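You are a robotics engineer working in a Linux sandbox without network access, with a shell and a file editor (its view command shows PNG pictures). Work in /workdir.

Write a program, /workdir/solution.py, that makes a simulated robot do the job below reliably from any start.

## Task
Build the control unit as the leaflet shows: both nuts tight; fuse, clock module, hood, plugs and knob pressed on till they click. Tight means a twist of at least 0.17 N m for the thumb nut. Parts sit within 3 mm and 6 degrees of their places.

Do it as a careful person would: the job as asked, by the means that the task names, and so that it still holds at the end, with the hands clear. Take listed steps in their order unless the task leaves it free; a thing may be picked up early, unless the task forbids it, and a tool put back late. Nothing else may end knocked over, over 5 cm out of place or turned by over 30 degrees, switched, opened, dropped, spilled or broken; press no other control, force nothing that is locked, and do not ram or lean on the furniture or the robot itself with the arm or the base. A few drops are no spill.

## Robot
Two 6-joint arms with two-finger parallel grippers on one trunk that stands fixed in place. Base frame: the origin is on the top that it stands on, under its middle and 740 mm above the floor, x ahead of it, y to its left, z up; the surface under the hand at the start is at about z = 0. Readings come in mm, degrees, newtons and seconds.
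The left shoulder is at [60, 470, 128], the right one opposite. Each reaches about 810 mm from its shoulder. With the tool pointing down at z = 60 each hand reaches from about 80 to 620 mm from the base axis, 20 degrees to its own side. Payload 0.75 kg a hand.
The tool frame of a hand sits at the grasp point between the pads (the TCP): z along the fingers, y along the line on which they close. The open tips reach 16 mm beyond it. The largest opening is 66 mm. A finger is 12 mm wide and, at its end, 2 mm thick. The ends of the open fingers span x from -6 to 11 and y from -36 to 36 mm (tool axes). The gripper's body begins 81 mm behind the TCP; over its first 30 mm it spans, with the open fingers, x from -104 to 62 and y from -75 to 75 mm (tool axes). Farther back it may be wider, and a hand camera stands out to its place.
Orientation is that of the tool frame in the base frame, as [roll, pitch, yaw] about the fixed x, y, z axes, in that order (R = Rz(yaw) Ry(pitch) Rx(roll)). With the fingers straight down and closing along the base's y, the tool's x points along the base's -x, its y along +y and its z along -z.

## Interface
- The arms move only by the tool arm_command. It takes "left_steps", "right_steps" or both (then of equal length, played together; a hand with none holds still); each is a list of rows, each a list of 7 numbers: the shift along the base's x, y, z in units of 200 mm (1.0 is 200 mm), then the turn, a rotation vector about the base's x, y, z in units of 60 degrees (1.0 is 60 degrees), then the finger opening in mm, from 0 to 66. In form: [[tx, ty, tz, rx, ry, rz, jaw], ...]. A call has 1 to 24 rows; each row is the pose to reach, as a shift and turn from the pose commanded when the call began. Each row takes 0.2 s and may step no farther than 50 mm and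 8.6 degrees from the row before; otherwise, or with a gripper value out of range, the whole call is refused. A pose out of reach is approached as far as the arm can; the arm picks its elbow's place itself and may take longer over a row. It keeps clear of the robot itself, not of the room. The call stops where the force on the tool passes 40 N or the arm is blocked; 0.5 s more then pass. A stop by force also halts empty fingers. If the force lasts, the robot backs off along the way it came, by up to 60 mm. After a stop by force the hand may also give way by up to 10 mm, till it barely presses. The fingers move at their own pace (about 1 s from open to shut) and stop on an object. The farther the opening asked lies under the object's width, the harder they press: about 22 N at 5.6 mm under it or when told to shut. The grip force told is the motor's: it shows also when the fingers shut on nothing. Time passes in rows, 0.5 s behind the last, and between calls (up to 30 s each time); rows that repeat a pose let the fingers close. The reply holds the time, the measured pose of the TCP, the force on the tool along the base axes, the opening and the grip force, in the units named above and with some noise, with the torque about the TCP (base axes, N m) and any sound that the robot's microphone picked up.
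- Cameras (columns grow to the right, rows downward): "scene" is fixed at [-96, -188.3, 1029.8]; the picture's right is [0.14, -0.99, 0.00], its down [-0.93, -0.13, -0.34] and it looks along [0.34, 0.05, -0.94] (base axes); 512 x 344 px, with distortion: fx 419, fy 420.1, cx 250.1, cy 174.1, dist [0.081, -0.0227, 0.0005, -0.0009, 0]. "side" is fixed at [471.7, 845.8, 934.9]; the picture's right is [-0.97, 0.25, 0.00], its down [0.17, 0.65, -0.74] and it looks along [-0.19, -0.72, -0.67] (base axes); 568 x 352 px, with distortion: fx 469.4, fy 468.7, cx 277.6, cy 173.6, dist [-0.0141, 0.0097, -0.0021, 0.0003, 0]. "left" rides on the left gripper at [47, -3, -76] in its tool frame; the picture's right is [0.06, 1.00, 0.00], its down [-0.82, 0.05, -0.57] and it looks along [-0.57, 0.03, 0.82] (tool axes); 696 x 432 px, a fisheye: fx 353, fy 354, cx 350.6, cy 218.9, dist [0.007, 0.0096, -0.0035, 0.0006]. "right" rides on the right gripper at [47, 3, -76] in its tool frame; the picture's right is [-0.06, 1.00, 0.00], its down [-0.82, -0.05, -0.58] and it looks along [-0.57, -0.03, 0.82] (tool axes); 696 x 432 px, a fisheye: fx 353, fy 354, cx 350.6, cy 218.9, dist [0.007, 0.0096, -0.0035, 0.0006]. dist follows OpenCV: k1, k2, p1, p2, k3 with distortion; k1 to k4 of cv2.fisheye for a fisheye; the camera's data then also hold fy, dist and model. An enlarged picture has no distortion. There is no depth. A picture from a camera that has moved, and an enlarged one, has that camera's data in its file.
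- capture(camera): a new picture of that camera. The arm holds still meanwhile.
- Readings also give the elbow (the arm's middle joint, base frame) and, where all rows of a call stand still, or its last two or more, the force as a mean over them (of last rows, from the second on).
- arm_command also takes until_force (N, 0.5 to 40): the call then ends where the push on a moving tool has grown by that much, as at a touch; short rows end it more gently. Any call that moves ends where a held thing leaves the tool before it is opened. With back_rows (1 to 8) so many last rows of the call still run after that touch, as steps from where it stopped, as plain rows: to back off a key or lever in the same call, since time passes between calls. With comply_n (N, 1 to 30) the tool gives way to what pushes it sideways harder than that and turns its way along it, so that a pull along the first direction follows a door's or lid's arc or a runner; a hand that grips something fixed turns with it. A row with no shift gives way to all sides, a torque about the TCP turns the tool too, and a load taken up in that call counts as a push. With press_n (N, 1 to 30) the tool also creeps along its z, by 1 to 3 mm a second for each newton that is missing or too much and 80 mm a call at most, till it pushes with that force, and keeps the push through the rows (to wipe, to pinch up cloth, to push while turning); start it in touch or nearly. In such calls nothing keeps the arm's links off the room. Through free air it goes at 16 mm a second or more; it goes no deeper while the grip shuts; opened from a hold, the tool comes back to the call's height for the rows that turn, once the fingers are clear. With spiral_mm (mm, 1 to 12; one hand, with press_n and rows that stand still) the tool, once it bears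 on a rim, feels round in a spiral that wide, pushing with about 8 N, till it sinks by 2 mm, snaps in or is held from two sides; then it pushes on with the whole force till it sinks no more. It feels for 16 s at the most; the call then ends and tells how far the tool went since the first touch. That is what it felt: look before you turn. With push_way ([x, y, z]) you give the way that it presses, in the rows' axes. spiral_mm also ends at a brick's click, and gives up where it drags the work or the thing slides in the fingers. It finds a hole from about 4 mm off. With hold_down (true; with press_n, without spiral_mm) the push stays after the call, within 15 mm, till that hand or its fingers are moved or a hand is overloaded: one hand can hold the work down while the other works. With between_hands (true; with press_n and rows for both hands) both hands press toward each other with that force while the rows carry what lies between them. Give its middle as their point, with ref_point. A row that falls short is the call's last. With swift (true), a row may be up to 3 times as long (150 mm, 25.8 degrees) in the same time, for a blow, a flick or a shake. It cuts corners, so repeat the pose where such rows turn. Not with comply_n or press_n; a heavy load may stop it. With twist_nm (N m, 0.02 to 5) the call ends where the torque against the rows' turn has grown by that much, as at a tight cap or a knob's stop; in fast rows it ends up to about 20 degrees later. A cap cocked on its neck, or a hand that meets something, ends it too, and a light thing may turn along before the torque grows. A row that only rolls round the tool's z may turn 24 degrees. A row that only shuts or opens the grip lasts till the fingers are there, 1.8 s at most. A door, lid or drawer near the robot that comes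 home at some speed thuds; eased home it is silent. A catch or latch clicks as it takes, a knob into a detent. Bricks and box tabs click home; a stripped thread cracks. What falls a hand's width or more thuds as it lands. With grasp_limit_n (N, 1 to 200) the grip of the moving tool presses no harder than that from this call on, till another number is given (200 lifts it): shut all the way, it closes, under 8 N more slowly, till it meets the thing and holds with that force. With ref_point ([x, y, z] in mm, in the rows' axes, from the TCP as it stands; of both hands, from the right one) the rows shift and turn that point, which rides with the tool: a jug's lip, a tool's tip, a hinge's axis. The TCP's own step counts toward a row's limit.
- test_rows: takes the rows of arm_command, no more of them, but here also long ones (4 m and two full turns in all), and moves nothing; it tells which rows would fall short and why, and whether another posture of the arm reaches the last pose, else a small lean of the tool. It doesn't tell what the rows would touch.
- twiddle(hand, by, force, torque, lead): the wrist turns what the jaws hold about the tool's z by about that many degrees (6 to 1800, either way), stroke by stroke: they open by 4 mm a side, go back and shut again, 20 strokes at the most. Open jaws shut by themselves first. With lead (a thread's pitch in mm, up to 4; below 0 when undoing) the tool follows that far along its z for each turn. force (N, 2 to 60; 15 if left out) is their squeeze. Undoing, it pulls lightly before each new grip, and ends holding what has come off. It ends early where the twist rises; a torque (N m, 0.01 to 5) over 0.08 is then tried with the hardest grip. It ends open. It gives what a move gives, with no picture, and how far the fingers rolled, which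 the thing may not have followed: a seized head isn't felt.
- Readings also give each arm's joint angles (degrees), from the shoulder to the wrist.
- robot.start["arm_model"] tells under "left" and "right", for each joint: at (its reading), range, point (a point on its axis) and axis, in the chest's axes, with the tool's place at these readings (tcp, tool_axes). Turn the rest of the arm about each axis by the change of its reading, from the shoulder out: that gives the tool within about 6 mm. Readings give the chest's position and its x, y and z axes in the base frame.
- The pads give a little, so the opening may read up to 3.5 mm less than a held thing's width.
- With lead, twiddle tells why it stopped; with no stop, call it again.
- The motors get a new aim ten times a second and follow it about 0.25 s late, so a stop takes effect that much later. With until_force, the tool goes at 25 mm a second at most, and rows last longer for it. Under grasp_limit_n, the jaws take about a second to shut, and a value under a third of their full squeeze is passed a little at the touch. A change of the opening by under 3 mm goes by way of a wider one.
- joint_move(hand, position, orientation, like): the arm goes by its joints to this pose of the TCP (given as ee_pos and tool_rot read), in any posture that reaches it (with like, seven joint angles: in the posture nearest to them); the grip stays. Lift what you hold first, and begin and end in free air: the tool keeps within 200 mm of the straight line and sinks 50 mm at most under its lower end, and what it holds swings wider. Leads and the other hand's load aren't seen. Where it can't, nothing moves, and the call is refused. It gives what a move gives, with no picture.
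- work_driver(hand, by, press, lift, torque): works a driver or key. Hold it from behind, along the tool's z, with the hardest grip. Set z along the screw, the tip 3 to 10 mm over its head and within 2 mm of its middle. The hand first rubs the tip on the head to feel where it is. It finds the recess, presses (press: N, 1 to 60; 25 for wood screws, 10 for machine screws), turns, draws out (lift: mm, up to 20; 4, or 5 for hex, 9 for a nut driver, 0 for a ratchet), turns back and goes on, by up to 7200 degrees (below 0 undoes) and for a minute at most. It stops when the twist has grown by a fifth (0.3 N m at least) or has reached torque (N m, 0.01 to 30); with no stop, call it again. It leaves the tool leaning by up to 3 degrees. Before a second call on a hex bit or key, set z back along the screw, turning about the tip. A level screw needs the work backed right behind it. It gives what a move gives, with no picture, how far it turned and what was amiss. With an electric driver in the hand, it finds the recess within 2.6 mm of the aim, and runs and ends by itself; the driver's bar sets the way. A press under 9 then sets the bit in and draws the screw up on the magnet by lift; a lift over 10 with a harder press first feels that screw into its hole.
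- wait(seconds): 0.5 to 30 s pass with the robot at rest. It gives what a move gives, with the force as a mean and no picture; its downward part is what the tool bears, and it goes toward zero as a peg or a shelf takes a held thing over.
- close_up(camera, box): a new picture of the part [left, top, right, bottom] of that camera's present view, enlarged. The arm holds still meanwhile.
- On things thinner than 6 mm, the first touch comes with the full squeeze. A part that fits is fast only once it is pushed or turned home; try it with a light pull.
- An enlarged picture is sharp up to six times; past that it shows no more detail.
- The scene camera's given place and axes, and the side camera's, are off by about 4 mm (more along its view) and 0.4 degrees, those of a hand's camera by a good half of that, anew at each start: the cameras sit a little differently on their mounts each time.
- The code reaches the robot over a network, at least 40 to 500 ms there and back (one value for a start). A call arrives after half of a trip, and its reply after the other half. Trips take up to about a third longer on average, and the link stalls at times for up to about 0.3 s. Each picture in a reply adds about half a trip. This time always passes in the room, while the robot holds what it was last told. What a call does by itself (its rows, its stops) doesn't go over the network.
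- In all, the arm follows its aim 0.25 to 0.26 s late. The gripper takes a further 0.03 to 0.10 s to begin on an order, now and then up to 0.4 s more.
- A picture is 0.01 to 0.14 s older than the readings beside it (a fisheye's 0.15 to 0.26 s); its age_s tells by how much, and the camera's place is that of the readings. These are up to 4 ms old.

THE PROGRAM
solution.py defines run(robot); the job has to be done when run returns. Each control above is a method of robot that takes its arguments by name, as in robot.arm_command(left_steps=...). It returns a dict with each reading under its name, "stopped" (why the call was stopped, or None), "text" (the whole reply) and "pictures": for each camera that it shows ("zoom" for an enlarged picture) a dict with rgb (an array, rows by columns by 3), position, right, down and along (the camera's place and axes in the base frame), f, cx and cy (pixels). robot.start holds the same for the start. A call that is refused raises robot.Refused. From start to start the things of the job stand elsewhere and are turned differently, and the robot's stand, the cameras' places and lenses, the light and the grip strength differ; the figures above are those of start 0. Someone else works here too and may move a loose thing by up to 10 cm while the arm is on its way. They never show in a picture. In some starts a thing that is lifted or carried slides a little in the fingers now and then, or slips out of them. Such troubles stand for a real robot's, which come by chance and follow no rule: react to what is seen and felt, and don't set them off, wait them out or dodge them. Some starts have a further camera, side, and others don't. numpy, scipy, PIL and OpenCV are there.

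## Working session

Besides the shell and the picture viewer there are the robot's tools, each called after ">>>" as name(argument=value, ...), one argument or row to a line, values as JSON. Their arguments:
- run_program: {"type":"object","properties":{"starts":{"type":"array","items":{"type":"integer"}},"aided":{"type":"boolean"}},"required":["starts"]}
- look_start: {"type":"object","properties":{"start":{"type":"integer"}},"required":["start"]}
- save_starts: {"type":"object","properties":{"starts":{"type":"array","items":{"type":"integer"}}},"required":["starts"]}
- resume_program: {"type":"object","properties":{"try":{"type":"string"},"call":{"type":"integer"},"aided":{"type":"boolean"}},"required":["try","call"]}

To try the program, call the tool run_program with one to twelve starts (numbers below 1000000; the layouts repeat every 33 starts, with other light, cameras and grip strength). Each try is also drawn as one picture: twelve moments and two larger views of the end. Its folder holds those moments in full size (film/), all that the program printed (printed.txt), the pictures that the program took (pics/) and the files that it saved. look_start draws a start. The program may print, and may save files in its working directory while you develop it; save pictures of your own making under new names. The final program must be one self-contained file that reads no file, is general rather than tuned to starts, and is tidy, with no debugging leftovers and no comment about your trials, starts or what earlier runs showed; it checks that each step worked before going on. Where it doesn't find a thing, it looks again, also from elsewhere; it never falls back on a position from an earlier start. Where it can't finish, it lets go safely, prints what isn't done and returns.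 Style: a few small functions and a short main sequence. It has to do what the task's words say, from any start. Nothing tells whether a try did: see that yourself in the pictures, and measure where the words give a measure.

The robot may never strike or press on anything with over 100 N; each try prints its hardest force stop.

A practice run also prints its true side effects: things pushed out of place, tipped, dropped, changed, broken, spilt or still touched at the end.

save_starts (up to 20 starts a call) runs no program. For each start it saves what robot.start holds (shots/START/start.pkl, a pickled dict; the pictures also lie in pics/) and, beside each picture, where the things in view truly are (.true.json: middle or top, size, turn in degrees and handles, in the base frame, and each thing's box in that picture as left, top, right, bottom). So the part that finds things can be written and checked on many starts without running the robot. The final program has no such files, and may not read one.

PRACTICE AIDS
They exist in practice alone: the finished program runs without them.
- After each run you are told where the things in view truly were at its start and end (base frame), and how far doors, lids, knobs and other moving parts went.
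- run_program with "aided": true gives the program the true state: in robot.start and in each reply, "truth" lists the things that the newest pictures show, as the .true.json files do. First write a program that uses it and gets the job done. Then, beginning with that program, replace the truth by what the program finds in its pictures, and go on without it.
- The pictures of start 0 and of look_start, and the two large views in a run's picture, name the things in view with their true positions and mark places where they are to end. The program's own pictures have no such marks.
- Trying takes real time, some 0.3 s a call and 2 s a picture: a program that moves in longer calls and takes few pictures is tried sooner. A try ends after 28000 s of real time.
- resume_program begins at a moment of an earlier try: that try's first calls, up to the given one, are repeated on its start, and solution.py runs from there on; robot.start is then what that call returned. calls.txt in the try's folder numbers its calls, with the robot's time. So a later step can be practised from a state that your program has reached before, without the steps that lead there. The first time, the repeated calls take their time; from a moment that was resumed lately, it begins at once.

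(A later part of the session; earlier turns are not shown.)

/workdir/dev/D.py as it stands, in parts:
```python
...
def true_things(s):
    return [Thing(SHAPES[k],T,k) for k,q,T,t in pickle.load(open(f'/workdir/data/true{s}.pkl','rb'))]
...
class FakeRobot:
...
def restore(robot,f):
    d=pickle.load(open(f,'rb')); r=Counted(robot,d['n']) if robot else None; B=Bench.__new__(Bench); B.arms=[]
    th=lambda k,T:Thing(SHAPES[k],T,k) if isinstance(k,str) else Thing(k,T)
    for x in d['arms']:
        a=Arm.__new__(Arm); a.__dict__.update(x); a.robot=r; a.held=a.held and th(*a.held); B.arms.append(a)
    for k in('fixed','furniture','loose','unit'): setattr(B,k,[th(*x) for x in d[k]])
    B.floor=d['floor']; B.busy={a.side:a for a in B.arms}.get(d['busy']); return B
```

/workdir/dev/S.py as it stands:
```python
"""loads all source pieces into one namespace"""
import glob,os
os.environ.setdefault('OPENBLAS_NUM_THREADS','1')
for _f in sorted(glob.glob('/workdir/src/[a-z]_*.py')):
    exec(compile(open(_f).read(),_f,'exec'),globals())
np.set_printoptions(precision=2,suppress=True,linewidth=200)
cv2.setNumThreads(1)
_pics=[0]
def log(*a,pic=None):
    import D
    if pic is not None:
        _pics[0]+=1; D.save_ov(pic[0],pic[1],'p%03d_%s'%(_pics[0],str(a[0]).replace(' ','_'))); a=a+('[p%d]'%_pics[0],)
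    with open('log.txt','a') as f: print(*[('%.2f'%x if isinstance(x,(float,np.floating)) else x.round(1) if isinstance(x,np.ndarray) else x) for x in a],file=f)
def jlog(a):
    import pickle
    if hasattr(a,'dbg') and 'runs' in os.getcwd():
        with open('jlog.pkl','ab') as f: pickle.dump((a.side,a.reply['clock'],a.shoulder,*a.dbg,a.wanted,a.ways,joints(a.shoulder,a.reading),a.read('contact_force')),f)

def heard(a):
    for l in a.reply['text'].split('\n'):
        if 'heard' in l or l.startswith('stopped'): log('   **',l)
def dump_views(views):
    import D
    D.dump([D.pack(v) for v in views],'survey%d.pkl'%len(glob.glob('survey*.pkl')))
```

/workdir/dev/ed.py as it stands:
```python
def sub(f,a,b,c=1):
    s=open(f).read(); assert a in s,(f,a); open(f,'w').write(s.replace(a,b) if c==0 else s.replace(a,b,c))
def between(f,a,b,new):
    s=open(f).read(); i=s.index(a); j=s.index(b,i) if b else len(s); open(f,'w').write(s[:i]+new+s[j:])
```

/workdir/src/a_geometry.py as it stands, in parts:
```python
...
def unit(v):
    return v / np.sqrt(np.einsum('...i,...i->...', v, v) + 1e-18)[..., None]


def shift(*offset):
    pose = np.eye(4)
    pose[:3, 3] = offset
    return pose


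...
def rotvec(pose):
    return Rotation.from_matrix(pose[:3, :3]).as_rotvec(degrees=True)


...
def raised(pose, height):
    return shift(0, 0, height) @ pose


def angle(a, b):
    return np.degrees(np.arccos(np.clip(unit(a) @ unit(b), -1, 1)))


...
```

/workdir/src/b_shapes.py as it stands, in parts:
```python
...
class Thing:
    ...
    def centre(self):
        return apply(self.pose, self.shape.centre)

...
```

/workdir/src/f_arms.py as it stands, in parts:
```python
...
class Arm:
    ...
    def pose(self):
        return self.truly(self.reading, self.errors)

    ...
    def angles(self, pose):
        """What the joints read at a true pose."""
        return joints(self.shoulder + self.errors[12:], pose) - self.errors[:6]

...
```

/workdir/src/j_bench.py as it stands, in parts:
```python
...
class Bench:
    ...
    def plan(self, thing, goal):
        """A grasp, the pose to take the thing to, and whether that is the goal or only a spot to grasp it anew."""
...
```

```bash
cd /workdir && for k in 0 1 2 3; do echo "######## $k"; sed 's/  */ /g' runs/018_start$k/log.txt | grep -v creep | cut -c1-190; done
```

```text
######## 0
survey 0.52 tray:0.45 foam:0.46 rack:0.55 hood:0.62 supp:0.50 logi:0.66 disp:0.49 fuse:0.62 cloc:0.61 gree:0.58 nut:0.58 spac:0.49 spac:0.48 nut:0.48 spac:0.47 knob:0.44 oran:0.44 spac:0.39
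===== 0 supply board
checkpoint 0 call 61 clock 89.60
examine right [ 0.1 -0.3 0.7 -0.5 0.3 -0.2] tilt 0.45 0.61 [p1]
hover [-0.5 0.1 -0. 0.1 0.1 0.1] 0.67 tilt 0.45 [-35.4 3. 20.5] [p2]
shut [ 0.9 -0.4 0.1 -0.3 0.3 -0. ] 20.90 21.80
in hand [ 0.1 0.3 0.3 0.4 -0.6 -0. ] [ 0.1 0.4 -0. 0.1 -0.3 0.1] 0.48 0.48 20.90 [p3]
unit [0.2 0. 0.3 0. 0. 0. ] [ 0. 0. 0. 0. 0. -0.] 0.19 [p4]
in hand [-0. 0.1 -0. 0.1 0. -0. ] [-0. 0.1 -0. 0.3 0. 0. ] 0.48 0.49 20.90 [p5]
probe [ 0.6 0.2 54.9 0.7 0.2 0.1] [-2.1 -2.4] [1.0, -0.5, 11.0]
in hand [-0.1 0.1 -0.1 0.3 0.2 0.1] [-0.1 0. -0. 0.1 0.1 0.1] 0.48 0.48 20.90 [p6]
unit [ 0. -0.4 -0.1 0. 0. 0. ] [ 0. 0. -0. 0. 0. -0.] 0.08 [p7]
in hand [ 0.1 0. 0. 0. -0. 0. ] [ 0.1 0. -0. 0.1 -0. 0. ] 0.48 0.48 20.90 [p8]
probe [-0.4 -0.1 53. 0.5 -0.6 -0. ] [-4.2 -3.1] [0.5, 1.1, 1.7]
push 2 [-0.6 0.4 1.5 0.6 -0.5 0.1] [1.0, -0.2, 3.0]
placed [-0.2 -0.2 -0.5 -0. -0. 0. ] 0.53 [p9]
===== 1 fuse
checkpoint 1 call 106 clock 176.10
examine right [ 0.5 -0.4 1.2 -3.5 -2.1 0.2] tilt 87.62 0.84 0.84 [p10]
hover [-1. 0.2 -0. 0. 0. -0.6] 0.83 tilt 3.10 [-0.1 13.8 18.5] [p11]
shut [ 0.2 0.2 -1.2 -0.1 0.2 0.3] 17.90 18.70
in hand [-0.4 0.3 0.7 -0.3 -0. 0.4] [-0.1 0.3 0. -0.2 0.7 0.5] 0.78 0.76 17.90 [p12]
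down [ 0.7 0.1 0.6 0.5 -0.1 -0.5]
examine left [ 1.5 -1.1 -1.9 1.9 -2.6 0.8] tilt 86.76 0.72 0.73 [p13]
hover [ 0.3 -0.3 0. 0. -0. 0. ] 0.68 tilt 51.76 [ 0. 13.6 21.9] [p14]
shut [ 1.8 -2.6 1.5 -0.9 -0.5 0.5] 18.00 18.70
in hand [-1.3 -0. 0.2 0.2 -4.1 -0.4] [-1.1 -0. 0. 0.2 -4. -0.4] 0.72 0.72 18.00 [p15]
unit [-0.3 -0.6 -0.4 -0.1 -0. 0.6] [ 0. -0. -0. 0. -0. -0.1] 0.60 [p16]
probe [ 0.6 -3. 6. 4. 0.5 0.8] [-2. -2.] [0.3, 2.4, 6.9]
in hand [-0.6 0. 0.2 -0.1 -4.1 0.1] [-0.5 0. 0. -0.1 -4. 0.1] 0.74 0.74 18.00 [p17]
unit [ 0.1 0.1 -0. 0. -0. -0.3] [-0. -0. -0. -0. -0. 0.] 0.52 [p18]
probe [ 0.1 -2.1 5.6 3.7 -0.1 0.8] [-2.4 -2.3] [0.2, 2.0, 6.7]
in hand [-0.1 0. 0.3 -0.1 -0. 0. ] [ 0. 0. 0. -0.1 0.1 0. ] 0.75 0.75 18.00 [p19]
unit [-1.3 0.5 -0.6 0. -0. 0.5] [ 0. -0. -0. 0. -0. -0.] 0.36 [p20]
probe [ 0.2 -0.8 4.2 -0.6 -0.3 0.4] [-2.7 -2.6] [1.1, 0.3, 5.5]
push 2 [ 0.5 -1.3 3. -0.7 -0.3 0.3] [0.5, 1.8, 6.6]
push 7 [ 0.6 -2.6 1.3 -1.1 -0.5 0.2] [-0.4, 4.0, 8.7]
 ** heard: snap
push 11 [ 0.9 -2.6 -1.5 -1.2 -0.6 0.2] [-0.7, 5.6, 10.5]
placed [ 0.8 -0.7 -0.3 -2.8 -1.7 0.6] 0.62 [p21]
===== 2 spacer
checkpoint 2 call 192 clock 302.90
examine right [ 2.8 9.3 0.7 23.6 -5.8 -3.8] tilt 23.22 0.47 0.53 [p22]
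hover [-0.3 -0.3 -0. 0. -0. 0. ] 0.41 tilt 23.22 [ 1.1 3.2 24.5] [p23]
shut [-0.1 -0.7 -1.7 -0. -0.1 -0.1] 13.00 14
in hand [0.2 0.3 0.3 0.4 1.1 0. ] [ 0.3 0.3 0. 0.5 1. -0. ] 0.19 0.19 13.00 [p24]
unit [-0.5 0.1 -0.2 -0.1 -0. -0.1] [ 0.1 0.2 -0. -0.1 -0. 0. ] 0.34 [p25]
probe [ 0.1 0.6 50.6 -0.8 -0.1 0.1] [-4.8 -4.8] [0.6, -1.7, 2.7]
push 2 [-0.3 -1.3 0.4 -1. -0.2 0.2] [-0.3, -2.5, 9.1]
placed [ 0.7 1.1 -8.6 4.6 -3.1 -2.3] 0.14 [p26]
TROUBLE the spacer is not on the unit
survey 1.17 tray:0.45 foam:0.46 rack:0.56 hood:0.65 logi:0.66 disp:0.50 cloc:0.59 gree:0.58 spac:0.54 nut:0.54 spac:0.51 knob:0.46 spac:0.45 nut:0.44 oran:0.43 spac:0.31
examine left [ 0.8 0.1 -1.2 1.4 -2.7 -6. ] tilt 0.66 0.63 0.62 [p27]
hover [-0.4 0.4 -0. 0. -0. -0. ] 0.68 tilt 0.66 [ 3.3 0.8 24.5] [p28]
shut [ 0.1 -0.6 -0.3 0.2 -0.2 -0.2] 12.90 14
in hand [-0.6 0.2 -0.1 -0.2 0. 0. ] [-0.6 0.2 -0. -0.2 0.1 0. ] 0.12 0.11 12.90 [p29]
unit [ 0. -0.5 -1.1 0.1 -0. 0.2] [-0.4 -0. -0. 0. -0.1 0.2] 0.52 [p30]
probe [-0. 0.1 49.7 -0.3 0.5 -0.1] [-5.7 -5.8] [0.6, -0.7, 2.2]
push 2 [ 0.4 -0.6 12.1 -1. 0.3 0.1] [-0.1, 4.8, 18.0]
placed [-0.6 0.5 -0.7 0.2 0.2 2.6] 0.56 [p31]
===== 3 spacer
checkpoint 3 call 320 clock 513.80
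examine left [ 0.3 -0.1 -1.1 -0.6 0.6 4.7] tilt 0.44 0.56 0.59 [p32]
hover [-0.5 0.3 -0. -0. -0. 0. ] 0.80 tilt 0.44 [ 3.3 -0.9 24.5] [p33]
shut [ 0.4 1.4 0.1 -0. -0.1 0.2] 12.80 14
in hand [-0.9 0.3 -0.4 -0.1 0. 0. ] [-1.1 0.3 -0. -0.1 0.2 0. ] 0.09 0.09 12.80 [p34]
unit [-0.5 -0.2 0.5 0.1 -0. -0. ] [-0.3 0.1 -0. -0. 0.1 -0.2] 0.47 [p35]
probe [-0.2 0.3 50.7 -0.1 -0.2 0.6] [-4.8 -4.8] [4.8, -8.1, 0.9]
push 2 [ 0.2 0.6 11.2 -1.2 -0.7 1. ] [2.1, -0.1, 2.2]
placed [-0.4 -0.3 1.7 -0.6 -0.6 4.8] 0.51 [p36]
===== 4 logic board
checkpoint 4 call 352 clock 555.70
examine right [ 0.5 -0.2 1.1 -0.2 0.6 -0.1] tilt 0.40 0.56 [p37]
hover [-0.4 0.3 -0. -0.1 -0.1 0. ] 0.45 tilt 0.40 [34.6 6. 20. ] [p38]
shut [ 0.1 -1.2 37.5 0. 0.2 0.2] 0.00 18.40
TROUBLE the fingers missed the logic board
survey 1.25 tray:0.43 foam:0.46 rack:0.55 hood:0.65 logi:0.63 disp:0.50 cloc:0.63 gree:0.57 nut:0.54 spac:0.50 oran:0.44 nut:0.44 knob:0.44 spac:0.26
examine right [ 0.2 -0. 0.9 -0.6 0.5 -0. ] tilt 0.57 0.58 [p39]
hover [-0.1 0.1 -0. -0.1 -0. -0.1] 0.50 tilt 12.38 [32.5 6. 19.1] [p40]
shut [-1.6 -1. 28.3 -0.3 0.1 0.1] 0.00 18.40
TROUBLE the fingers missed the logic board
######## 1
survey 0.38 tray:0.39 foam:0.52 rack:0.60 hood:0.56 supp:0.63 logi:0.59 disp:0.36 cloc:0.69 fuse:0.63 gree:0.60 oran:0.57 nut:0.56 spac:0.56 spac:0.49 spac:0.45 spac:0.45 knob:0.41 nut:0.26
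===== 0 supply board
checkpoint 0 call 61 clock 92.20
examine right [ 0.5 -0.4 0.4 -0. 0.3 0.1] tilt 0.38 0.56 [p1]
hover [-0.5 1.1 0. -0.1 -0. -0. ] 0.68 tilt 0.38 [-35.4 3. 20.5] [p2]
shut [-0.4 -0.1 -0.8 0.1 0.1 -0.3] 20.80 21.80
in hand [-0.4 0.2 -0. 0.4 0.1 -0.3] [-0.4 0.2 -0. 0.4 0. -0.3] 0.66 0.66 20.80 [p3]
unit [0.1 0.7 0.5 0. 0. 0. ] [-0. 0. 0. 0. 0. -0.] 0.44 [p4]
in hand [ 0. 0.1 -0. -0. -0. 0.1] [ 0. 0.1 -0. -0. -0. 0.1] 0.67 0.67 20.80 [p5]
probe [ 0.1 0.9 59.2 1.2 -0.3 -0.1] [1.8 4. ] [0.6, 2.0, 2.5]
in hand [-0. 0. 0. 0. -0. 0.] [-0. 0. 0. 0. -0. 0.] 0.65 0.65 20.80 [p6]
unit [ 0.2 0.2 0.3 -0. 0. -0. ] [-0. -0. 0. -0. 0. -0.] 0.45 [p7]
in hand [ 0. 0. 0. 0. -0. 0.1] [ 0. 0. -0. -0. -0. 0.] 0.67 0.67 20.80 [p8]
probe [ 0.2 -0.7 49.9 -0.3 0.1 -0. ] [-7.1 -7.5] [0.0, 3.5, 1.8]
push 2 [ 0.3 0.4 0. 0.1 -0. 0.2] [-1.5, -1.3, 7.6]
placed [0.2 0.1 0.4 0.8 0.1 0. ] 0.63 [p9]
===== 1 fuse
checkpoint 1 call 127 clock 212.20
TROUBLE there is no way to grasp the fuse
survey 0.87 tray:0.39 foam:0.52 rack:0.59 hood:0.55 logi:0.59 disp:0.39 cloc:0.65 fuse:0.62 gree:0.60 nut:0.56 oran:0.55 spac:0.53 spac:0.47 spac:0.43 knob:0.39 spac:0.38 nut:0.19
TROUBLE there is no way to grasp the fuse
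######## 2
survey 0.68 tray:0.41 foam:0.48 rack:0.54 hood:0.59 supp:0.51 logi:0.57 disp:0.30 fuse:0.51 gree:0.51 cloc:0.50 nut:0.50 spac:0.47 spac:0.47 spac:0.43 nut:0.43 knob:0.42 oran:0.41 spac:0.40
===== 0 supply board
checkpoint 0 call 61 clock 96.20
examine right [ 0.1 0.3 0.3 -0.5 -0.4 -0.3] tilt 0.84 0.59 [p1]
hover [-0.1 0.2 -0. 0.1 0.2 0.1] 0.66 tilt 0.84 [-35.4 3. 20.5] [p2]
shut [-1.6 1.6 0.5 0. 0.1 0.3] 21.00 21.80
in hand [ 0.5 0.1 0.3 -0.2 -0.1 -0.6] [ 0.2 0.2 0. 0.1 0.3 -0.5] 0.56 0.55 21.00 [p3]
unit [ 0.2 -0.1 0.1 0.1 0. -0.1] [ 0. 0. 0. 0. 0. -0.] 0.04 [p4]
in hand [ 0. 0. 0.2 0.2 -0.2 -0.1] [-0. 0.1 -0. 0. 0.1 0.1] 0.53 0.53 21.00 [p5]
probe [ 0.1 0.4 52.6 0.2 -0.8 -0.1] [-4.7 -3.5] [-0.8, -0.8, 1.1]
push 2 [-0.1 0.3 0.4 0.3 -0.9 0.1] [-0.2, 0.9, 1.2]
placed [-0. -0.1 0. 0.1 -0.2 0. ] 0.61 [p6]
===== 1 fuse
checkpoint 1 call 93 clock 171.30
examine left [ 0.5 -0.3 0.9 2.5 4. -1.2] tilt 89.65 0.81 0.82 [p7]
hover [-0.1 -0. 0. -0. 0. 0. ] 0.79 tilt 1.69 [-0.1 13.9 11.6] [p8]
shut [ 0.2 0.8 0.1 -0.4 0.1 0.3] 17.70 18.70
in hand [-0.2 0.3 -0. -0. -0.2 -0.1] [-0.2 0.3 -0. -0. -0.2 -0.1] 0.65 0.65 17.70 [p9]
down [ 0.6 1.9 0.5 -0.1 0.3 -0.6]
examine left [ 0.4 1.7 0.5 -0.7 -2.3 -0.6] tilt 90.72 0.80 0.79 [p10]
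hover [ 0.2 -0.2 0. -0. 0.1 0.5] 0.64 tilt 55.76 [-0.2 14.2 21.6] [p11]
shut [-1.6 -0.3 1.2 -0.2 0.4 0.1] 18.10 18.70
in hand [-1. 0.2 -0.1 0.9 0.2 -1.7] [-1.1 0.2 -0. 0.9 0.2 -1.6] 0.62 0.62 18.10 [p12]
unit [ 0.4 0.2 0. 0. -0.1 0.4] [ 0. -0.1 0. 0. -0. -0.3] 0.61 [p13]
probe [-1.4 -0.1 7.2 -0.7 0. -0.3] [0.4 0.4] [1.5, -2.0, 2.7]
in hand [-0.1 0. 0.2 0.4 0.3 -0.6] [-0. 0. 0. 0.4 0.4 -0.6] 0.62 0.62 18.10 [p14]
unit [-0.1 0.5 0.2 -0.1 -0. -0.3] [-0. -0. 0. -0. -0. 0.] 0.57 [p15]
probe [ 0.9 -1.5 20.1 -1.6 -0.9 0.1] [13.4 13.6] [1.7, -1.5, 2.3]
in hand [-0.1 0. 0.1 0.1 0. 0.1] [-0. -0. 0. 0.1 0. 0.1] 0.60 0.60 18.10 [p16]
unit [-0.1 0.2 0. -0. -0. 0.1] [ 0. 0. 0. 0. -0. 0.] 0.60 [p17]
probe [ 1.3 -0.7 5.7 -0.1 -0.1 -0.4] [-1.3 -1.3] [-1.6, 1.4, 4.6]
in hand [-0. -0. 0.1 0. -0. 0.2] [ 0. -0. 0. 0. -0. 0.2] 0.63 0.63 18.10 [p18]
unit [ 0.1 0. 0. -0. 0. 0. ] [-0. 0. -0. 0. 0. -0.] 0.58 [p19]
probe [-0.1 -0.9 17.1 -1. -0.7 0.3] [10.3 10.4] [2.0, -2.9, 1.2]
in hand [-0. -0. 0.3 0.2 -1.1 -0.6] [ 0.1 -0. 0. 0.2 -1. -0.6] 0.69 0.68 18.10 [p20]
unit [-0. -0. 0.1 -0. -0. 0. ] [ 0. 0. -0. 0. -0. 0.] 0.60 [p21]
probe [ 0.9 -1. 4.9 0.6 0.3 0.4] [-2.3 -2.3] [0.4, -2.0, 4.7]
TROUBLE the fuse does not go in
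survey 0.98 tray:0.43 foam:0.47 rack:0.50 hood:0.55 logi:0.57 disp:0.28 gree:0.53 nut:0.53 cloc:0.50 spac:0.46 spac:0.43 knob:0.43 spac:0.41 nut:0.41 oran:0.38 spac:0.37
TROUBLE no fuse is to be seen
######## 3
survey -0.18 tray:0.38 foam:0.50 rack:0.50 hood:0.47 supp:0.54 logi:0.49 disp:0.42 nut:0.58 spac:0.54 gree:0.54 nut:0.52 knob:0.43 oran:0.43 spac:0.40 spac:0.39 fuse:0.38 spac:0.38 cloc:0.35
===== 0 supply board
checkpoint 0 call 61 clock 104.70
examine right [ 0.2 0.4 0.9 -1.2 0. -0.2] tilt 8.57 0.59 [p1]
hover [-0.3 0.3 0. 0.1 -0.1 0. ] 0.67 tilt 8.57 [-35.4 3. 20.5] [p2]
shut [ 0.3 -1.1 -1. -0. -0.1 -0.3] 21.10 21.80
in hand [-0.1 0.5 0.3 0.2 0.5 -0. ] [-0.1 0.5 0. 0.1 0.6 -0. ] 0.57 0.57 21.10 [p3]
unit [-0.4 -0.7 0.1 0.1 -0. -0. ] [-0. -0. 0. 0. -0. 0.] 0.05 [p4]
in hand [-0. 0.1 -0. 0.2 0. -0. ] [-0. 0.1 -0. 0.2 0.1 -0. ] 0.59 0.59 21.10 [p5]
probe [-0.1 0.7 53.8 0.1 -0.3 0.2] [-3.2 -3.3] [0.8, 3.1, 1.3]
push 2 [-0.5 0.2 2.9 0.4 -0.6 0.1] [-0.6, 1.1, 2.1]
placed [ 0.2 -0.1 0.3 0.1 0. 0.1] 0.58 [p6]
===== 1 fuse
checkpoint 1 call 93 clock 182.10
examine left [ 0.3 0.5 -2.9 2.4 21.6 -1.7] tilt 88.58 0.68 0.74 [p7]
hover [-1.5 1. -0. 0. -0. 0.1] 0.65 tilt 43.59 [ 0.1 15. 20.1] [p8]
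shut [ 0. 0.2 -0.7 -0.3 0.1 -0.5] 17.90 18.70
in hand [ 0.4 0.3 -0.2 0.1 0. 0. ] [ 0.4 0.3 -0. 0.1 -0. 0. ] 0.73 0.73 17.90 [p9]
unit [ 0.4 2.2 -0.5 -0. 0.1 0.2] [ 0. -0. -0. 0. 0. 0.] 0.39 [p10]
probe [ 0.1 -0.9 7.8 -0.6 -0.2 0.2] [0.9 0.8] [-1.5, -0.2, 6.4]
in hand [-0.1 0.1 0.1 -0.2 -0.4 -0. ] [-0.1 0.1 0. -0.3 -0.4 -0. ] 0.73 0.73 17.90 [p11]
unit [ 0.3 -1.2 -0.5 0.1 -0. -0.7] [ 0. 0.1 -0. 0. 0. -0. ] 0.52 [p12]
probe [-0.7 -3. 18.2 -1.5 0.1 -0.2] [11.3 11. ] [0.2, -1.9, 2.4]
in hand [-0. 0.1 0. -0.3 0.2 0. ] [ 0. 0. 0. -0.2 0.2 0. ] 0.73 0.73 17.90 [p13]
unit [-0.2 0.2 -0.4 0. -0.1 -0.1] [-0.1 0. 0. -0. 0. 0.1] 0.50 [p14]
probe [-0.3 -0.3 6.5 -2. -1. 0.4] [ 0. -0.4] [-0.5, -1.1, 6.8]
in hand [-0.1 -0. 0.3 -0.1 -0.2 0.2] [ 0.1 -0. 0. -0.1 0. 0.2] 0.31 0.32 17.90 [p15]
unit [ 1.6 0.9 0.4 -0. -0.1 -0.5] [-0.2 0. 0. 0. 0. -0. ] 0.05 [p16]
 ** heard: snap
 ** stopped in row 4 (left hand): the force on the tool passed its limit at 41 N (the readings are from after the stop); the commanded pose is now the measured one
TROUBLE the left arm was stopped: stopped in row 4 (left hand): the force on the tool passed its limit at 41 N (the readings are from after the stop); the commanded pose is now the measured 
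survey 4.18 tray:0.38 foam:0.50 rack:0.51 hood:0.48 logi:0.55 disp:0.41 spac:0.56 nut:0.40 gree:0.40 nut:0.38 cloc:0.36 spac:0.34 knob:0.33 oran:0.33 spac:0.31 spac:0.30
TROUBLE no fuse is to be seen
```

```bash
cd /workdir && sed 's/  */ /g' runs/018_start0/log.txt | grep -A22 "===== 4" | cut -c1-150; echo; sed 's/  */ /g' runs/018_start2/log.txt | grep -A62 "p13" | cut -c1-150
```

```text
===== 4 logic board
checkpoint 4 call 352 clock 555.70
examine right [ 0.5 -0.2 1.1 -0.2 0.6 -0.1] tilt 0.40 0.56 [p37]
hover [-0.4 0.3 -0. -0.1 -0.1 0. ] 0.45 tilt 0.40 [34.6 6. 20. ] [p38]
 creep [ -0.7 0.8 -38.3 -0.3 0. -0.2] [-0.1 1. ]
 creep [ -0.6 0.9 -38.2 -0.2 0. -0.2] [0. 1.1]
 creep [ -0.5 0.9 -38.1 -0.1 -0.1 -0.2] [0.1 1. ]
shut [ 0.1 -1.2 37.5 0. 0.2 0.2] 0.00 18.40
TROUBLE the fingers missed the logic board
survey 1.25 tray:0.43 foam:0.46 rack:0.55 hood:0.65 logi:0.63 disp:0.50 cloc:0.63 gree:0.57 nut:0.54 spac:0.50 oran:0.44 nut:0.44 knob:0.44 spac:0.26
examine right [ 0.2 -0. 0.9 -0.6 0.5 -0. ] tilt 0.57 0.58 [p39]
hover [-0.1 0.1 -0. -0.1 -0. -0.1] 0.50 tilt 12.38 [32.5 6. 19.1] [p40]
 creep [ 0.7 0.1 -29. -0. -0.2 -0.2] [ 0.6 -0.4]
 creep [ 0.8 0.2 -28.9 0.1 -0.2 -0.2] [ 0.8 -0.3]
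 creep [ 0.9 0.3 -28.9 0.1 -0.2 -0.2] [ 0.9 -0.3]
shut [-1.6 -1. 28.3 -0.3 0.1 0.1] 0.00 18.40
TROUBLE the fingers missed the logic board

unit [ 0.4 0.2 0. 0. -0.1 0.4] [ 0. -0.1 0. 0. -0. -0.3] 0.61 [p13]
 creep [ 1.9 -3.1 -21.4 0.5 -0.2 -1.7] [ 3.7 -0. ]
 creep [ 4.1 -4.3 -9.4 -0.3 -0.4 0.3] [5.9 1.3]
 creep [ 2.1 -0.8 -6.5 -0.2 -0.4 0.4] [1.8 1.4]
 creep [ 1.3 -0.7 -2.4 -0.4 -0.6 0.4] [1.3 0.7]
 creep [-0.1 -0.8 1. -0.4 -0.6 0.4] [ 0.6 -0.5]
 creep [ 0.2 1.3 -20.7 0.7 -0. -0.2] [-1. 0.9]
 creep [ 1.7 1. -17.5 1. -0. 0.6] [0. 2.]
 creep [ 1. -1.5 -13. 0.9 0.1 0.6] [1.8 0.1]
 creep [ -0.9 -1.2 -12.3 1.1 0.5 0.5] [ 0.5 -1.4]
 creep [-2.1 0.8 -9.2 1.8 0.9 -0.3] [-1.8 -1.4]
 creep [ 2.4 0.6 -2.9 -1.1 -1.1 0. ] [0.8 2.3]
 creep [ 1.3 -1.6 -1.8 -1.2 -1.2 0.3] [2. 0.3]
 creep [ 2.1 -2. 2.4 -1.5 -1.5 0.4] [2.8 0.7]
 creep [ 1.3 -1.2 2.6 -1.5 -1.6 0.5] [1.7 0.5]
 creep [ 1.2 -0.8 1.2 -1.7 -1.5 0.9] [1.4 0.6]
probe [-1.4 -0.1 7.2 -0.7 0. -0.3] [0.4 0.4] [1.5, -2.0, 2.7]
in hand [-0.1 0. 0.2 0.4 0.3 -0.6] [-0. 0. 0. 0.4 0.4 -0.6] 0.62 0.62 18.10 [p14]
unit [-0.1 0.5 0.2 -0.1 -0. -0.3] [-0. -0. 0. -0. -0. 0.] 0.57 [p15]
 creep [ 0.1 -0.6 -19.9 0.4 0.3 -0.9] [ 0.5 -0.2]
 creep [ -0.3 -0.3 -13.2 0.3 0.4 -0.8] [ 0.1 -0.4]
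 creep [-1.1 -0.3 -8.9 0.3 0.4 -1. ] [-0.3 -1.1]
 creep [ 0.1 -0.1 -4.7 0.3 0.4 -1.2] [ 0.2 -0. ]
 creep [ 0.6 -0.3 1.7 0.2 0.3 -1.1] [0.5 0.4]
 creep [ 0.6 1. -19.6 0.4 -0.2 0.1] [-0.5 1. ]
 creep [ 1.2 0.2 -15.2 0.5 -0.1 0.1] [0.5 1.2]
 creep [ -0.1 -0.4 -13.4 0.7 -0.1 0.1] [ 0.3 -0.3]
 creep [ -0.6 0.4 -12.7 1.1 0.3 0.2] [-0.6 -0.3]
 creep [-1.2 1. -8.2 1.6 0.7 0.3] [-1.5 -0.5]
 creep [ 0.1 -0.5 -8.7 -0.6 -0.6 -0.2] [ 0.5 -0.1]
 creep [ 0.7 -0.1 -6.9 -0.6 -0.6 -0.2] [0.4 0.5]
 creep [ 1.4 -0.6 -0.2 -1. -0.8 0.1] [1.2 0.9]
 creep [ 1.3 -0.5 -0.2 -1. -0.8 0.1] [1. 0.8]
 creep [ 1.5 -0.7 0.3 -1.1 -0.9 0.3] [1.4 0.9]
probe [ 0.9 -1.5 20.1 -1.6 -0.9 0.1] [13.4 13.6] [1.7, -1.5, 2.3]
in hand [-0.1 0. 0.1 0.1 0. 0.1] [-0. -0. 0. 0.1 0. 0.1] 0.60 0.60 18.10 [p16]
unit [-0.1 0.2 0. -0. -0. 0.1] [ 0. 0. 0. 0. -0. 0.] 0.60 [p17]
 creep [ 1.4 -1.2 -20.3 0.1 0.3 0.5] [1.8 0.6]
 creep [ 0.9 -1.3 -15. 0. 0.2 0.3] [1.6 0. ]
 creep [ 0.5 -1. -9.2 0. 0.2 0.3] [ 1.2 -0.1]
 creep [ 0.7 -1.4 -2.2 -0.4 -0.1 0.2] [ 1.6 -0.2]
 creep [-0.2 -0.6 -1.9 -0.2 0.1 0.3] [ 0.4 -0.5]
probe [ 1.3 -0.7 5.7 -0.1 -0.1 -0.4] [-1.3 -1.3] [-1.6, 1.4, 4.6]
in hand [-0. -0. 0.1 0. -0. 0.2] [ 0. -0. 0. 0. -0. 0.2] 0.63 0.63 18.10 [p18]
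unit [ 0.1 0. 0. -0. 0. 0. ] [-0. 0. -0. 0. 0. -0.] 0.58 [p19]
 creep [ 2.1 -2.2 -23.3 0.3 0.3 0. ] [2.9 0.7]
 creep [ 2.5 -2.2 -14.3 0. 0. 0.1] [3.2 1. ]
 creep [ 1.1 -2.2 -4.8 -0.4 -0.3 0.2] [ 2.5 -0.2]
 creep [ 0.2 -1.1 -3.3 -0.2 -0.2 0.1] [ 1.1 -0.4]
 creep [-0.8 -0.5 0.8 -0.3 -0.2 -0. ] [ 0.1 -1. ]
 creep [ 1.7 -0.7 -20.4 0.2 -0.3 -0.2] [1.5 1.1]
 creep [ 2.4 0. -21. 0.4 -0.1 0.4] [1.2 2.1]
 creep [ -0.3 1.3 -22.3 1.2 0.3 0.5] [-1.3 0.4]
 creep [ -1.4 -0.3 -14.4 1.5 0.6 0.6] [-0.5 -1.4]
 creep [-2.3 -0.6 -1.1 1.5 0.6 0. ] [-0.7 -2.3]
 creep [ 0.4 -0.6 -15.2 -0.6 -0.1 0. ] [0.7 0. ]
 creep [ 0.6 -1.1 -12. -0.5 -0.3 -0.4] [1.2 0. ]
 creep [ 0.5 -0.9 -12.2 -0.4 -0.3 -0.4] [ 1. -0.1]
 creep [ -1.1 0.9 -11.2 0.1 0.1 -0.4] [-1.4 -0.5]
 creep [-2.2 1.4 -2.8 0.3 0.4 -0.6] [-2.3 -1.1]
probe [-0.1 -0.9 17.1 -1. -0.7 0.3] [10.3 10.4] [2.0, -2.9, 1.2]
in hand [-0. -0. 0.3 0.2 -1.1 -0.6] [ 0.1 -0. 0. 0.2 -1. -0.6] 0.69 0.68 18.10 [p20]
unit [-0. -0. 0.1 -0. -0. 0. ] [ 0. 0. -0. 0. -0. 0.] 0.60 [p21]
```

```bash
cd /workdir && ls runs/018_start0 | head -80; sed -n 372,392p runs/018_start0/calls.txt | cut -c1-260
```

```text
calls.txt
ck_0.pkl
ck_1.pkl
ck_2.pkl
ck_3.pkl
ck_4.pkl
film
film.png
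log.txt
p001_examine.jpg
p002_hover.jpg
p003_in_hand.jpg
p004_unit.jpg
p005_in_hand.jpg
p006_in_hand.jpg
p007_unit.jpg
p008_in_hand.jpg
p009_placed.jpg
p010_examine.jpg
p011_hover.jpg
p012_in_hand.jpg
p013_examine.jpg
p014_hover.jpg
p015_in_hand.jpg
p016_unit.jpg
p017_in_hand.jpg
p018_unit.jpg
p019_in_hand.jpg
p020_unit.jpg
p021_placed.jpg
p022_examine.jpg
p023_hover.jpg
p024_in_hand.jpg
p025_unit.jpg
p026_placed.jpg
p027_examine.jpg
p028_hover.jpg
p029_in_hand.jpg
p030_unit.jpg
p031_placed.jpg
p032_examine.jpg
p033_hover.jpg
p034_in_hand.jpg
p035_unit.jpg
p036_placed.jpg
p037_examine.jpg
p038_hover.jpg
p039_examine.jpg
p040_hover.jpg
pics
printed.txt
solution.py
survey0.pkl
survey1.pkl
survey2.pkl
372 585.0 s capture
373 587.1 s arm_command
374 588.1 s wait
375 588.2 s capture
376 590.7 s arm_command
377 591.8 s wait
378 591.8 s capture
379 594.7 s arm_command
380 595.8 s wait
381 595.9 s capture
382 598.1 s arm_command
383 599.2 s wait
384 599.3 s capture
385 603.1 s arm_command
386 604.2 s wait
387 604.3 s capture
388 606.1 s arm_command
389 607.2 s wait
390 607.3 s capture
391 609.5 s arm_command
392 610.6 s wait
```

```bash
cd /workdir && cat > /tmp/a.py <<'E'
import sys; sys.path.insert(0,'/workdir/dev')
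from D import *
B=restore(None,'/workdir/runs/018_start0/ck_4.pkl')
t=[t for t in B.loose if t.kind=='logic board'][0]
print(t.centre, rotvec(t.pose))
g,p,f=B.plan(t,B.unit[0].pose@shift(0,0,38.6))
T=t.pose@g.pose; print(g.arm.side,T.round(2),g.arm.angles(T),g.arm.angles(raised(T,38)),g.arm.shoulder)
B=restore(None,'/workdir/runs/018_start2/ck_1.pkl')
print(B.unit[0].centre, rotvec(B.unit[0].pose))
print(FakeRobot(0).start['arm_model']['right'])
print(FakeRobot(0).start['text'])
E
python3 /tmp/a.py; grep -h "short\|reach\|clear" runs/018_start*/printed.txt | head; head -c 1500 runs/018_start0/printed.txt
```

```text
[ 172.58 -340.53    7.67] [  0.21  -0.17 -81.15]
right [[   0.15   -0.99    0.04  183.46]
 [  -0.97   -0.15   -0.2  -371.72]
 [   0.21   -0.     -0.98   18.45]
 [   0.      0.      0.      1.  ]] [ 49.55 -15.58 152.37 -10.76  53.21 -45.03] [ 49.55 -22.77 148.53  -9.38  64.03 -47.54] [  60.  -470.   127.9]
[387.52 -97.12  36.51] [-0.    0.01  4.46]
{'at': [17.17, -9.9, 0.0, 94.27, -0.02, 96.7, 17.04], 'range': [[-175.0, 175.0], [-104.0, 70.0], [0.0, 0.0], [2.0, 178.0], [-175.0, 175.0], [-105.0, 126.0], [-175.0, 175.0]], 'point': [[60.0, -470.0, -48.0], [60.0, -470.0, 0.0], [60.0, -470.0, 0.0], [66.7, -467.9, 305.8], [256.9, -409.2, 325.5], [352.0, -379.8, 335.3], [350.1, -380.4, 230.6]], 'axis': [[0.0, 0.0, 1.0], [-0.2952, 0.9554, 0.0], [0.0, 0.0, 0.0], [-0.2952, 0.9554, 0.0], [0.9508, 0.2938, 0.0983], [-0.2952, 0.9554, -0.0004], [-0.0176, -0.0058, -0.9998]], 'slides': [False, False, False, False, False, False, False], 'tcp': [348.5, -380.9, 135.6], 'tool_axes': [[-0.9999, -0.0014, 0.0168], [-0.0015, 1.0, -0.0058], [-0.0168, -0.0058, -0.9998]]}
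clock: 0.0
left_ee_pos: [288.0, 3.6, 217.9]
left_tool_rot: [178.8, -0.6, 179.6]
left_contact_force: [-0.6, 1.3, -0.4]
left_torque: [-0.03, 0.0, 0.01]
left_opening: 66.0
left_grasp_force: 0.0
left_joint angles: [63.9, 41.1, 0.0, 28.9, 0.0, 111.4, 63.5]
left_elbow: [166.8, 252.3, 313.2]
right_ee_pos: [348.6, -380.9, 263.7]
right_tool_rot: [-179.7, -1.0, -179.9]
right_contact_force: [-0.1, -0.1, 0.5]
right_torque: [-0.01, 0.01, -0.01]
right_opening: 65.9
right_grasp_force: 0.0
right_joint angles: [17.2, -9.9, 0.0, 94.3, 0.0, 96.7, 17.0]
right_elbow: [65.3, -467.4, 435.1]
chest position: [0.0, 0.1, 127.9]
chest axes: [[1.0, 0.0, 0.0], [0.0, 1.0, 0.0], [0.0, 0.0, 1.0]]
calibration [[ 0.88 -0.37  0.19 -2.14  0.04  1.23 -2.63  1.57  0.37 -0.07  0.05  0.03  0.7   0.52  0.67]
 [ 0.52 -0.12  0.07 -0.95 -1.58  4.23 -2.46 -0.76  2.55  0.12 -0.19 -0.09 -0.7  -0.52 -0.67]] 2756 4382
2 the spacer is not on the unit
4 the fingers missed the logic board
4 the fingers missed the logic board
```

```bash
cd /workdir && for k in 5 7 11; do echo "######## $k"; sed 's/  */ /g' runs/018_start$k/log.txt | grep -v "creep\|^in hand\|^unit" | cut -c1-170; done
```

```text
######## 5
survey -0.31 tray:0.40 foam:0.45 rack:0.51 hood:0.60 supp:0.46 logi:0.44 disp:0.42 cloc:0.65 fuse:0.59 gree:0.56 spac:0.55 nut:0.54 nut:0.53 oran:0.45 spac:0.39 spac:0.37
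===== 0 supply board
checkpoint 0 call 61 clock 88.70
examine right [ 0.3 -0.8 0.6 -2. -0.4 -0.3] tilt 1.12 0.44 [p1]
hover [-0.3 0.6 -0.1 -0.1 0.4 0.1] 0.61 tilt 1.12 [-28.6 3. 20.5] [p2]
shut [ 0.1 -0.6 -0.5 0.3 -0.1 0.3] 20.90 21.80
probe [ 0.2 0.5 55.8 -0.5 -0.6 0.3] [-1.1 -2. ] [2.7, 2.0, 2.6]
probe [-0.5 -0.2 53.7 0.4 -0.9 -0.1] [-2.8 -4.6] [2.3, 1.2, 2.5]
push 2 [-0.5 -0.5 4.5 0.7 -1.2 -0.3] [1.2, 0.4, 1.4]
placed [ 0. 0.3 0.4 1.3 0.1 -0. ] 0.39 [p9]
===== 1 fuse
checkpoint 1 call 113 clock 184.30
examine left [ 0.2 0.1 -0.8 1.6 -1.4 -0.4] tilt 90.63 0.74 0.74 [p10]
hover [ 1.1 0.1 0. -0. 0. 0.5] 0.79 tilt 3.02 [-0.2 14.1 11.6] [p11]
shut [-0.2 -1.5 1.7 -0.7 0.6 0.3] 18.00 18.70
down [-1.1 0.6 0.1 -1.1 0. 0.8]
examine right [-2.5 1.2 -2.6 3.2 3.6 0.5] tilt 85.40 0.57 0.57 [p13]
hover [ 0.8 -1. 0. -0. -0. 0.6] 0.75 tilt 40.42 [ 0.1 9.8 25.2] [p14]
shut [ 2.7 1.2 3.4 0.4 -0.7 0. ] 18.00 18.70
probe [ 0.5 1.9 5.8 0.6 -0. -0.7] [-1. -1.] [0.4, 0.5, 6.2]
probe [ 0. 0.6 4.8 0.2 -0.4 -0. ] [-2. -2.1] [-1.8, 0.1, 6.1]
probe [ 1.7 -0.4 6.1 3.1 0.2 -0.1] [-0.3 -0.3] [-1.2, -0.9, 6.4]
probe [ 0.2 1.4 5.6 0.3 -0. 0. ] [-1.3 -1.3] [1.0, -1.0, 6.6]
probe [ 0.5 0.6 5.4 0.6 -0.4 -0.1] [-1.4 -1.5] [0.1, -3.0, 8.4]
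TROUBLE the fuse does not go in
survey 0.03 tray:0.39 foam:0.46 rack:0.50 hood:0.55 logi:0.43 disp:0.42 cloc:0.66 gree:0.56 nut:0.54 nut:0.53 spac:0.45 oran:0.45 spac:0.40 spac:0.39 spac:0.37 knob:0.35
TROUBLE no fuse is to be seen
######## 7
survey -2.48 tray:0.43 foam:0.52 rack:0.49 hood:0.49 supp:0.58 logi:0.52 disp:0.39 nut:0.59 gree:0.58 cloc:0.56 spac:0.56 nut:0.52 fuse:0.50 oran:0.48 knob:0.46 spac:0.46
===== 0 supply board
checkpoint 0 call 61 clock 89.20
examine right [ 0.5 0.5 2.5 -0.7 0.3 -0. ] tilt 0.73 0.53 [p1]
hover [ 0. -0.7 -0. -0.2 -0.2 -0.1] 0.72 tilt 0.73 [-28.6 3. 20.5] [p2]
shut [ 0.4 -0.3 0.1 0.3 0. -0.1] 21.10 21.80
probe [-0.2 0.5 51.3 0.6 -0.8 -0.1] [-5.8 -4.7] [0.3, 1.3, 2.5]
push 2 [-0.8 0.1 0.8 0.6 -1.2 -0.5] [0.8, 2.6, 7.3]
placed [-0.3 0.1 0.2 0.2 -0.2 -0.2] 0.54 [p6]
===== 1 fuse
checkpoint 1 call 99 clock 170.20
examine right [ 0.6 0.3 -0.7 0.7 2.2 0.4] tilt 90.13 0.81 0.82 [p7]
hover [ 0.3 0.4 0. -0. -0. 0.1] 0.84 tilt 0.86 [ 0. 13.8 18.4] [p8]
shut [-1.1 -2.4 0.1 -0.6 0.1 0.2] 18.20 18.70
down [-1. 0.1 4.9 -1.2 -1.6 0.7]
examine left [ 0.6 -1.4 -1.4 -0.2 -4.4 -0. ] tilt 85.58 0.77 0.76 [p10]
hover [-1.6 0.5 0. -0. 0.1 0.5] 0.80 tilt 40.58 [-0. 9.7 25.2] [p11]
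shut [0.7 1.8 2.9 0.1 0.9 0.3] 17.90 18.70
probe [ 4.5 -0.7 6.6 -0.9 6.8 0.2] [-1.9 -2.1] [-0.9, -0.3, 5.1]
probe [ 3.1 -0.2 6.4 -0.8 5.2 -0.1] [-1.9 -2.1] [0.4, 0.7, 5.3]
probe [ 1. -0.9 5.7 -0.3 1.2 0.3] [-1.6 -1.7] [0.4, -0.4, 3.9]
probe [ 0.3 -4. 5.2 -1.5 -0.5 -0.5] [-1.4 -1.7] [-0.5, -1.9, 4.2]
probe [ 1.6 -1.2 14.7 -1.5 -1.1 -0.7] [8.3 7.9] [-1.9, 8.6, 17.6]
TROUBLE the fuse does not go in
survey -1.02 tray:0.44 foam:0.56 rack:0.54 hood:0.49 logi:0.52 disp:0.48 gree:0.59 nut:0.56 cloc:0.53 nut:0.53 spac:0.51 spac:0.47 oran:0.47 spac:0.46 spac:0.45 knob:0.45
TROUBLE no fuse is to be seen
######## 11
survey 0.88 tray:0.41 foam:0.54 rack:0.51 hood:0.56 supp:0.55 logi:0.58 disp:0.53 oran:0.67 fuse:0.66 nut:0.66 cloc:0.60 gree:0.55 spac:0.50 nut:0.50 spac:0.46 knob:0.46 
===== 0 supply board
checkpoint 0 call 61 clock 112.70
examine right [-0. -0.5 -0.9 0. 0.5 -0.1] tilt 0.16 0.58 [p1]
hover [ 0.1 -0.3 0. -0.2 -0.1 -0. ] 0.53 tilt 0.16 [-28.6 3. 20.5] [p2]
shut [-0.7 -0.6 -0.7 -0.3 0. 0.4] 20.90 21.80
probe [ 0.2 -0.6 55.1 1.8 -0.5 -0.1] [-1.2 -4.7] [1.8, 2.8, 2.8]
probe [-0.4 0.2 56.3 1. -1.2 -0.1] [-0.4 -2.4] [1.1, 0.2, 1.4]
probe [-0.9 -0.3 55. 0.9 -0.8 0.1] [-1.7 -3.5] [1.7, 3.3, 1.5]
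probe [-0.3 -0.2 54.9 1.4 -0.8 0.2] [-1.5 -4.7] [0.0, 2.0, 2.0]
probe [-0.2 -0.2 56.1 1.3 -1. 0.1] [-0.5 -2.8] [0.4, 1.8, 2.2]
TROUBLE the supply board does not go in
```

```bash
cd /workdir && cp -r src bak/src_ctx6 && python3 - <<'E'
import sys; sys.path.insert(0,'dev')
from ed import *
sub('dev/S.py',"""        if 'heard' in l or l.startswith('stopped'): log('   **',l)""","""        if l.strip() and not l.startswith(('left_','right_','chest','clock')): log('   **',l)""")
E
cat > /tmp/a.py <<'E'
import sys; sys.path.insert(0,'/workdir/dev')
from D import *
for n in [0,1,2,3,4,5,6,7,9,10,11,14,16,17]:
    W=true_things(n); b=[t for t in W if t.kind=='base'][0]
    print(n,b.centre[:2],rotvec(b.pose)[2].round(), 'L %.0f R %.0f'%(np.hypot(*(b.centre[:2]-[60,470])),np.hypot(*(b.centre[:2]-[60,-470]))), ' '.join('%s(%d,%d|%d)'%(t.kind[:2],*t.centre[:2],angle(t.pose[:3,2],Z)) for t in W if t.kind in('supply board','fuse','spacer')))
E
python3 /tmp/a.py
```

```text
0 [226.42 -34.52] 4.0 L 531 R 466 su(340,-263|0) sp(238,241|0) sp(324,111|0) sp(347,-30|1) sp(194,134|0) fu(349,-142|88)
1 [113.37 -40.95] 98.0 L 514 R 432 su(156,-282|0) sp(352,-139|1) sp(317,-195|0) sp(419,177|0) sp(306,-212|85) fu(319,171|89)
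2 [387.68 -96.6 ] 5.0 L 655 R 497 su(316,-254|0) sp(443,-28|1) sp(278,236|0) sp(459,194|1) sp(180,-60|1) fu(178,9|92)
3 [266.09 -44.71] -88.0 L 554 R 473 su(175,-300|7) sp(159,101|1) sp(279,71|0) sp(467,247|1) sp(296,-159|0) fu(471,20|89)
4 [260.11 -51.01] -98.0 L 558 R 464 su(223,-241|1) sp(186,268|0) sp(382,255|2) sp(190,187|91) sp(330,48|1) fu(151,31|92)
5 [363.87 -62.8 ] -172.0 L 613 R 508 su(244,-180|0) sp(141,-16|0) sp(363,-150|0) sp(266,171|85) sp(452,202|2) fu(173,-47|89)
6 [243.44 -39.05] -83.0 L 541 R 468 su(157,-184|18) sp(151,91|1) sp(409,88|0) sp(167,131|85) sp(368,-152|1) fu(300,72|87)
7 [284.14 -46.36] 90.0 L 563 R 479 su(84,-251|1) sp(150,158|1) sp(422,45|1) sp(189,260|96) sp(313,108|0) fu(406,-67|90)
9 [259.94 -72.54] 152.0 L 578 R 445 su(180,-258|0) sp(438,53|1) sp(234,193|0) sp(249,55|1) sp(140,-65|1) fu(299,26|87)
10 [248.06 -34.91] -115.0 L 539 R 474 su(167,-299|0) sp(365,249|1) sp(174,218|1) sp(142,-14|0) sp(210,232|2) fu(149,39|88)
11 [248.23 -45.04] -93.0 L 548 R 465 su(151,-252|0) sp(483,206|1) sp(461,118|1) sp(328,-121|0) sp(173,-109|0) fu(422,223|91)
14 [169.34 -70.24] -174.0 L 551 R 414 su(335,-179|7) sp(352,-68|0) sp(304,244|84) sp(497,190|1) sp(250,217|91) fu(176,122|90)
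16 [270.13 -51.06] -94.0 L 562 R 469 su(308,-246|0) sp(149,-14|0) sp(352,-96|1) sp(241,152|1) sp(448,268|1) fu(258,224|90)
17 [266.34 -50.87] -90.0 L 560 R 467 su(218,-277|0) sp(240,68|0) sp(268,-164|0) sp(173,-6|1) sp(327,-82|1) fu(195,-65|90)
```

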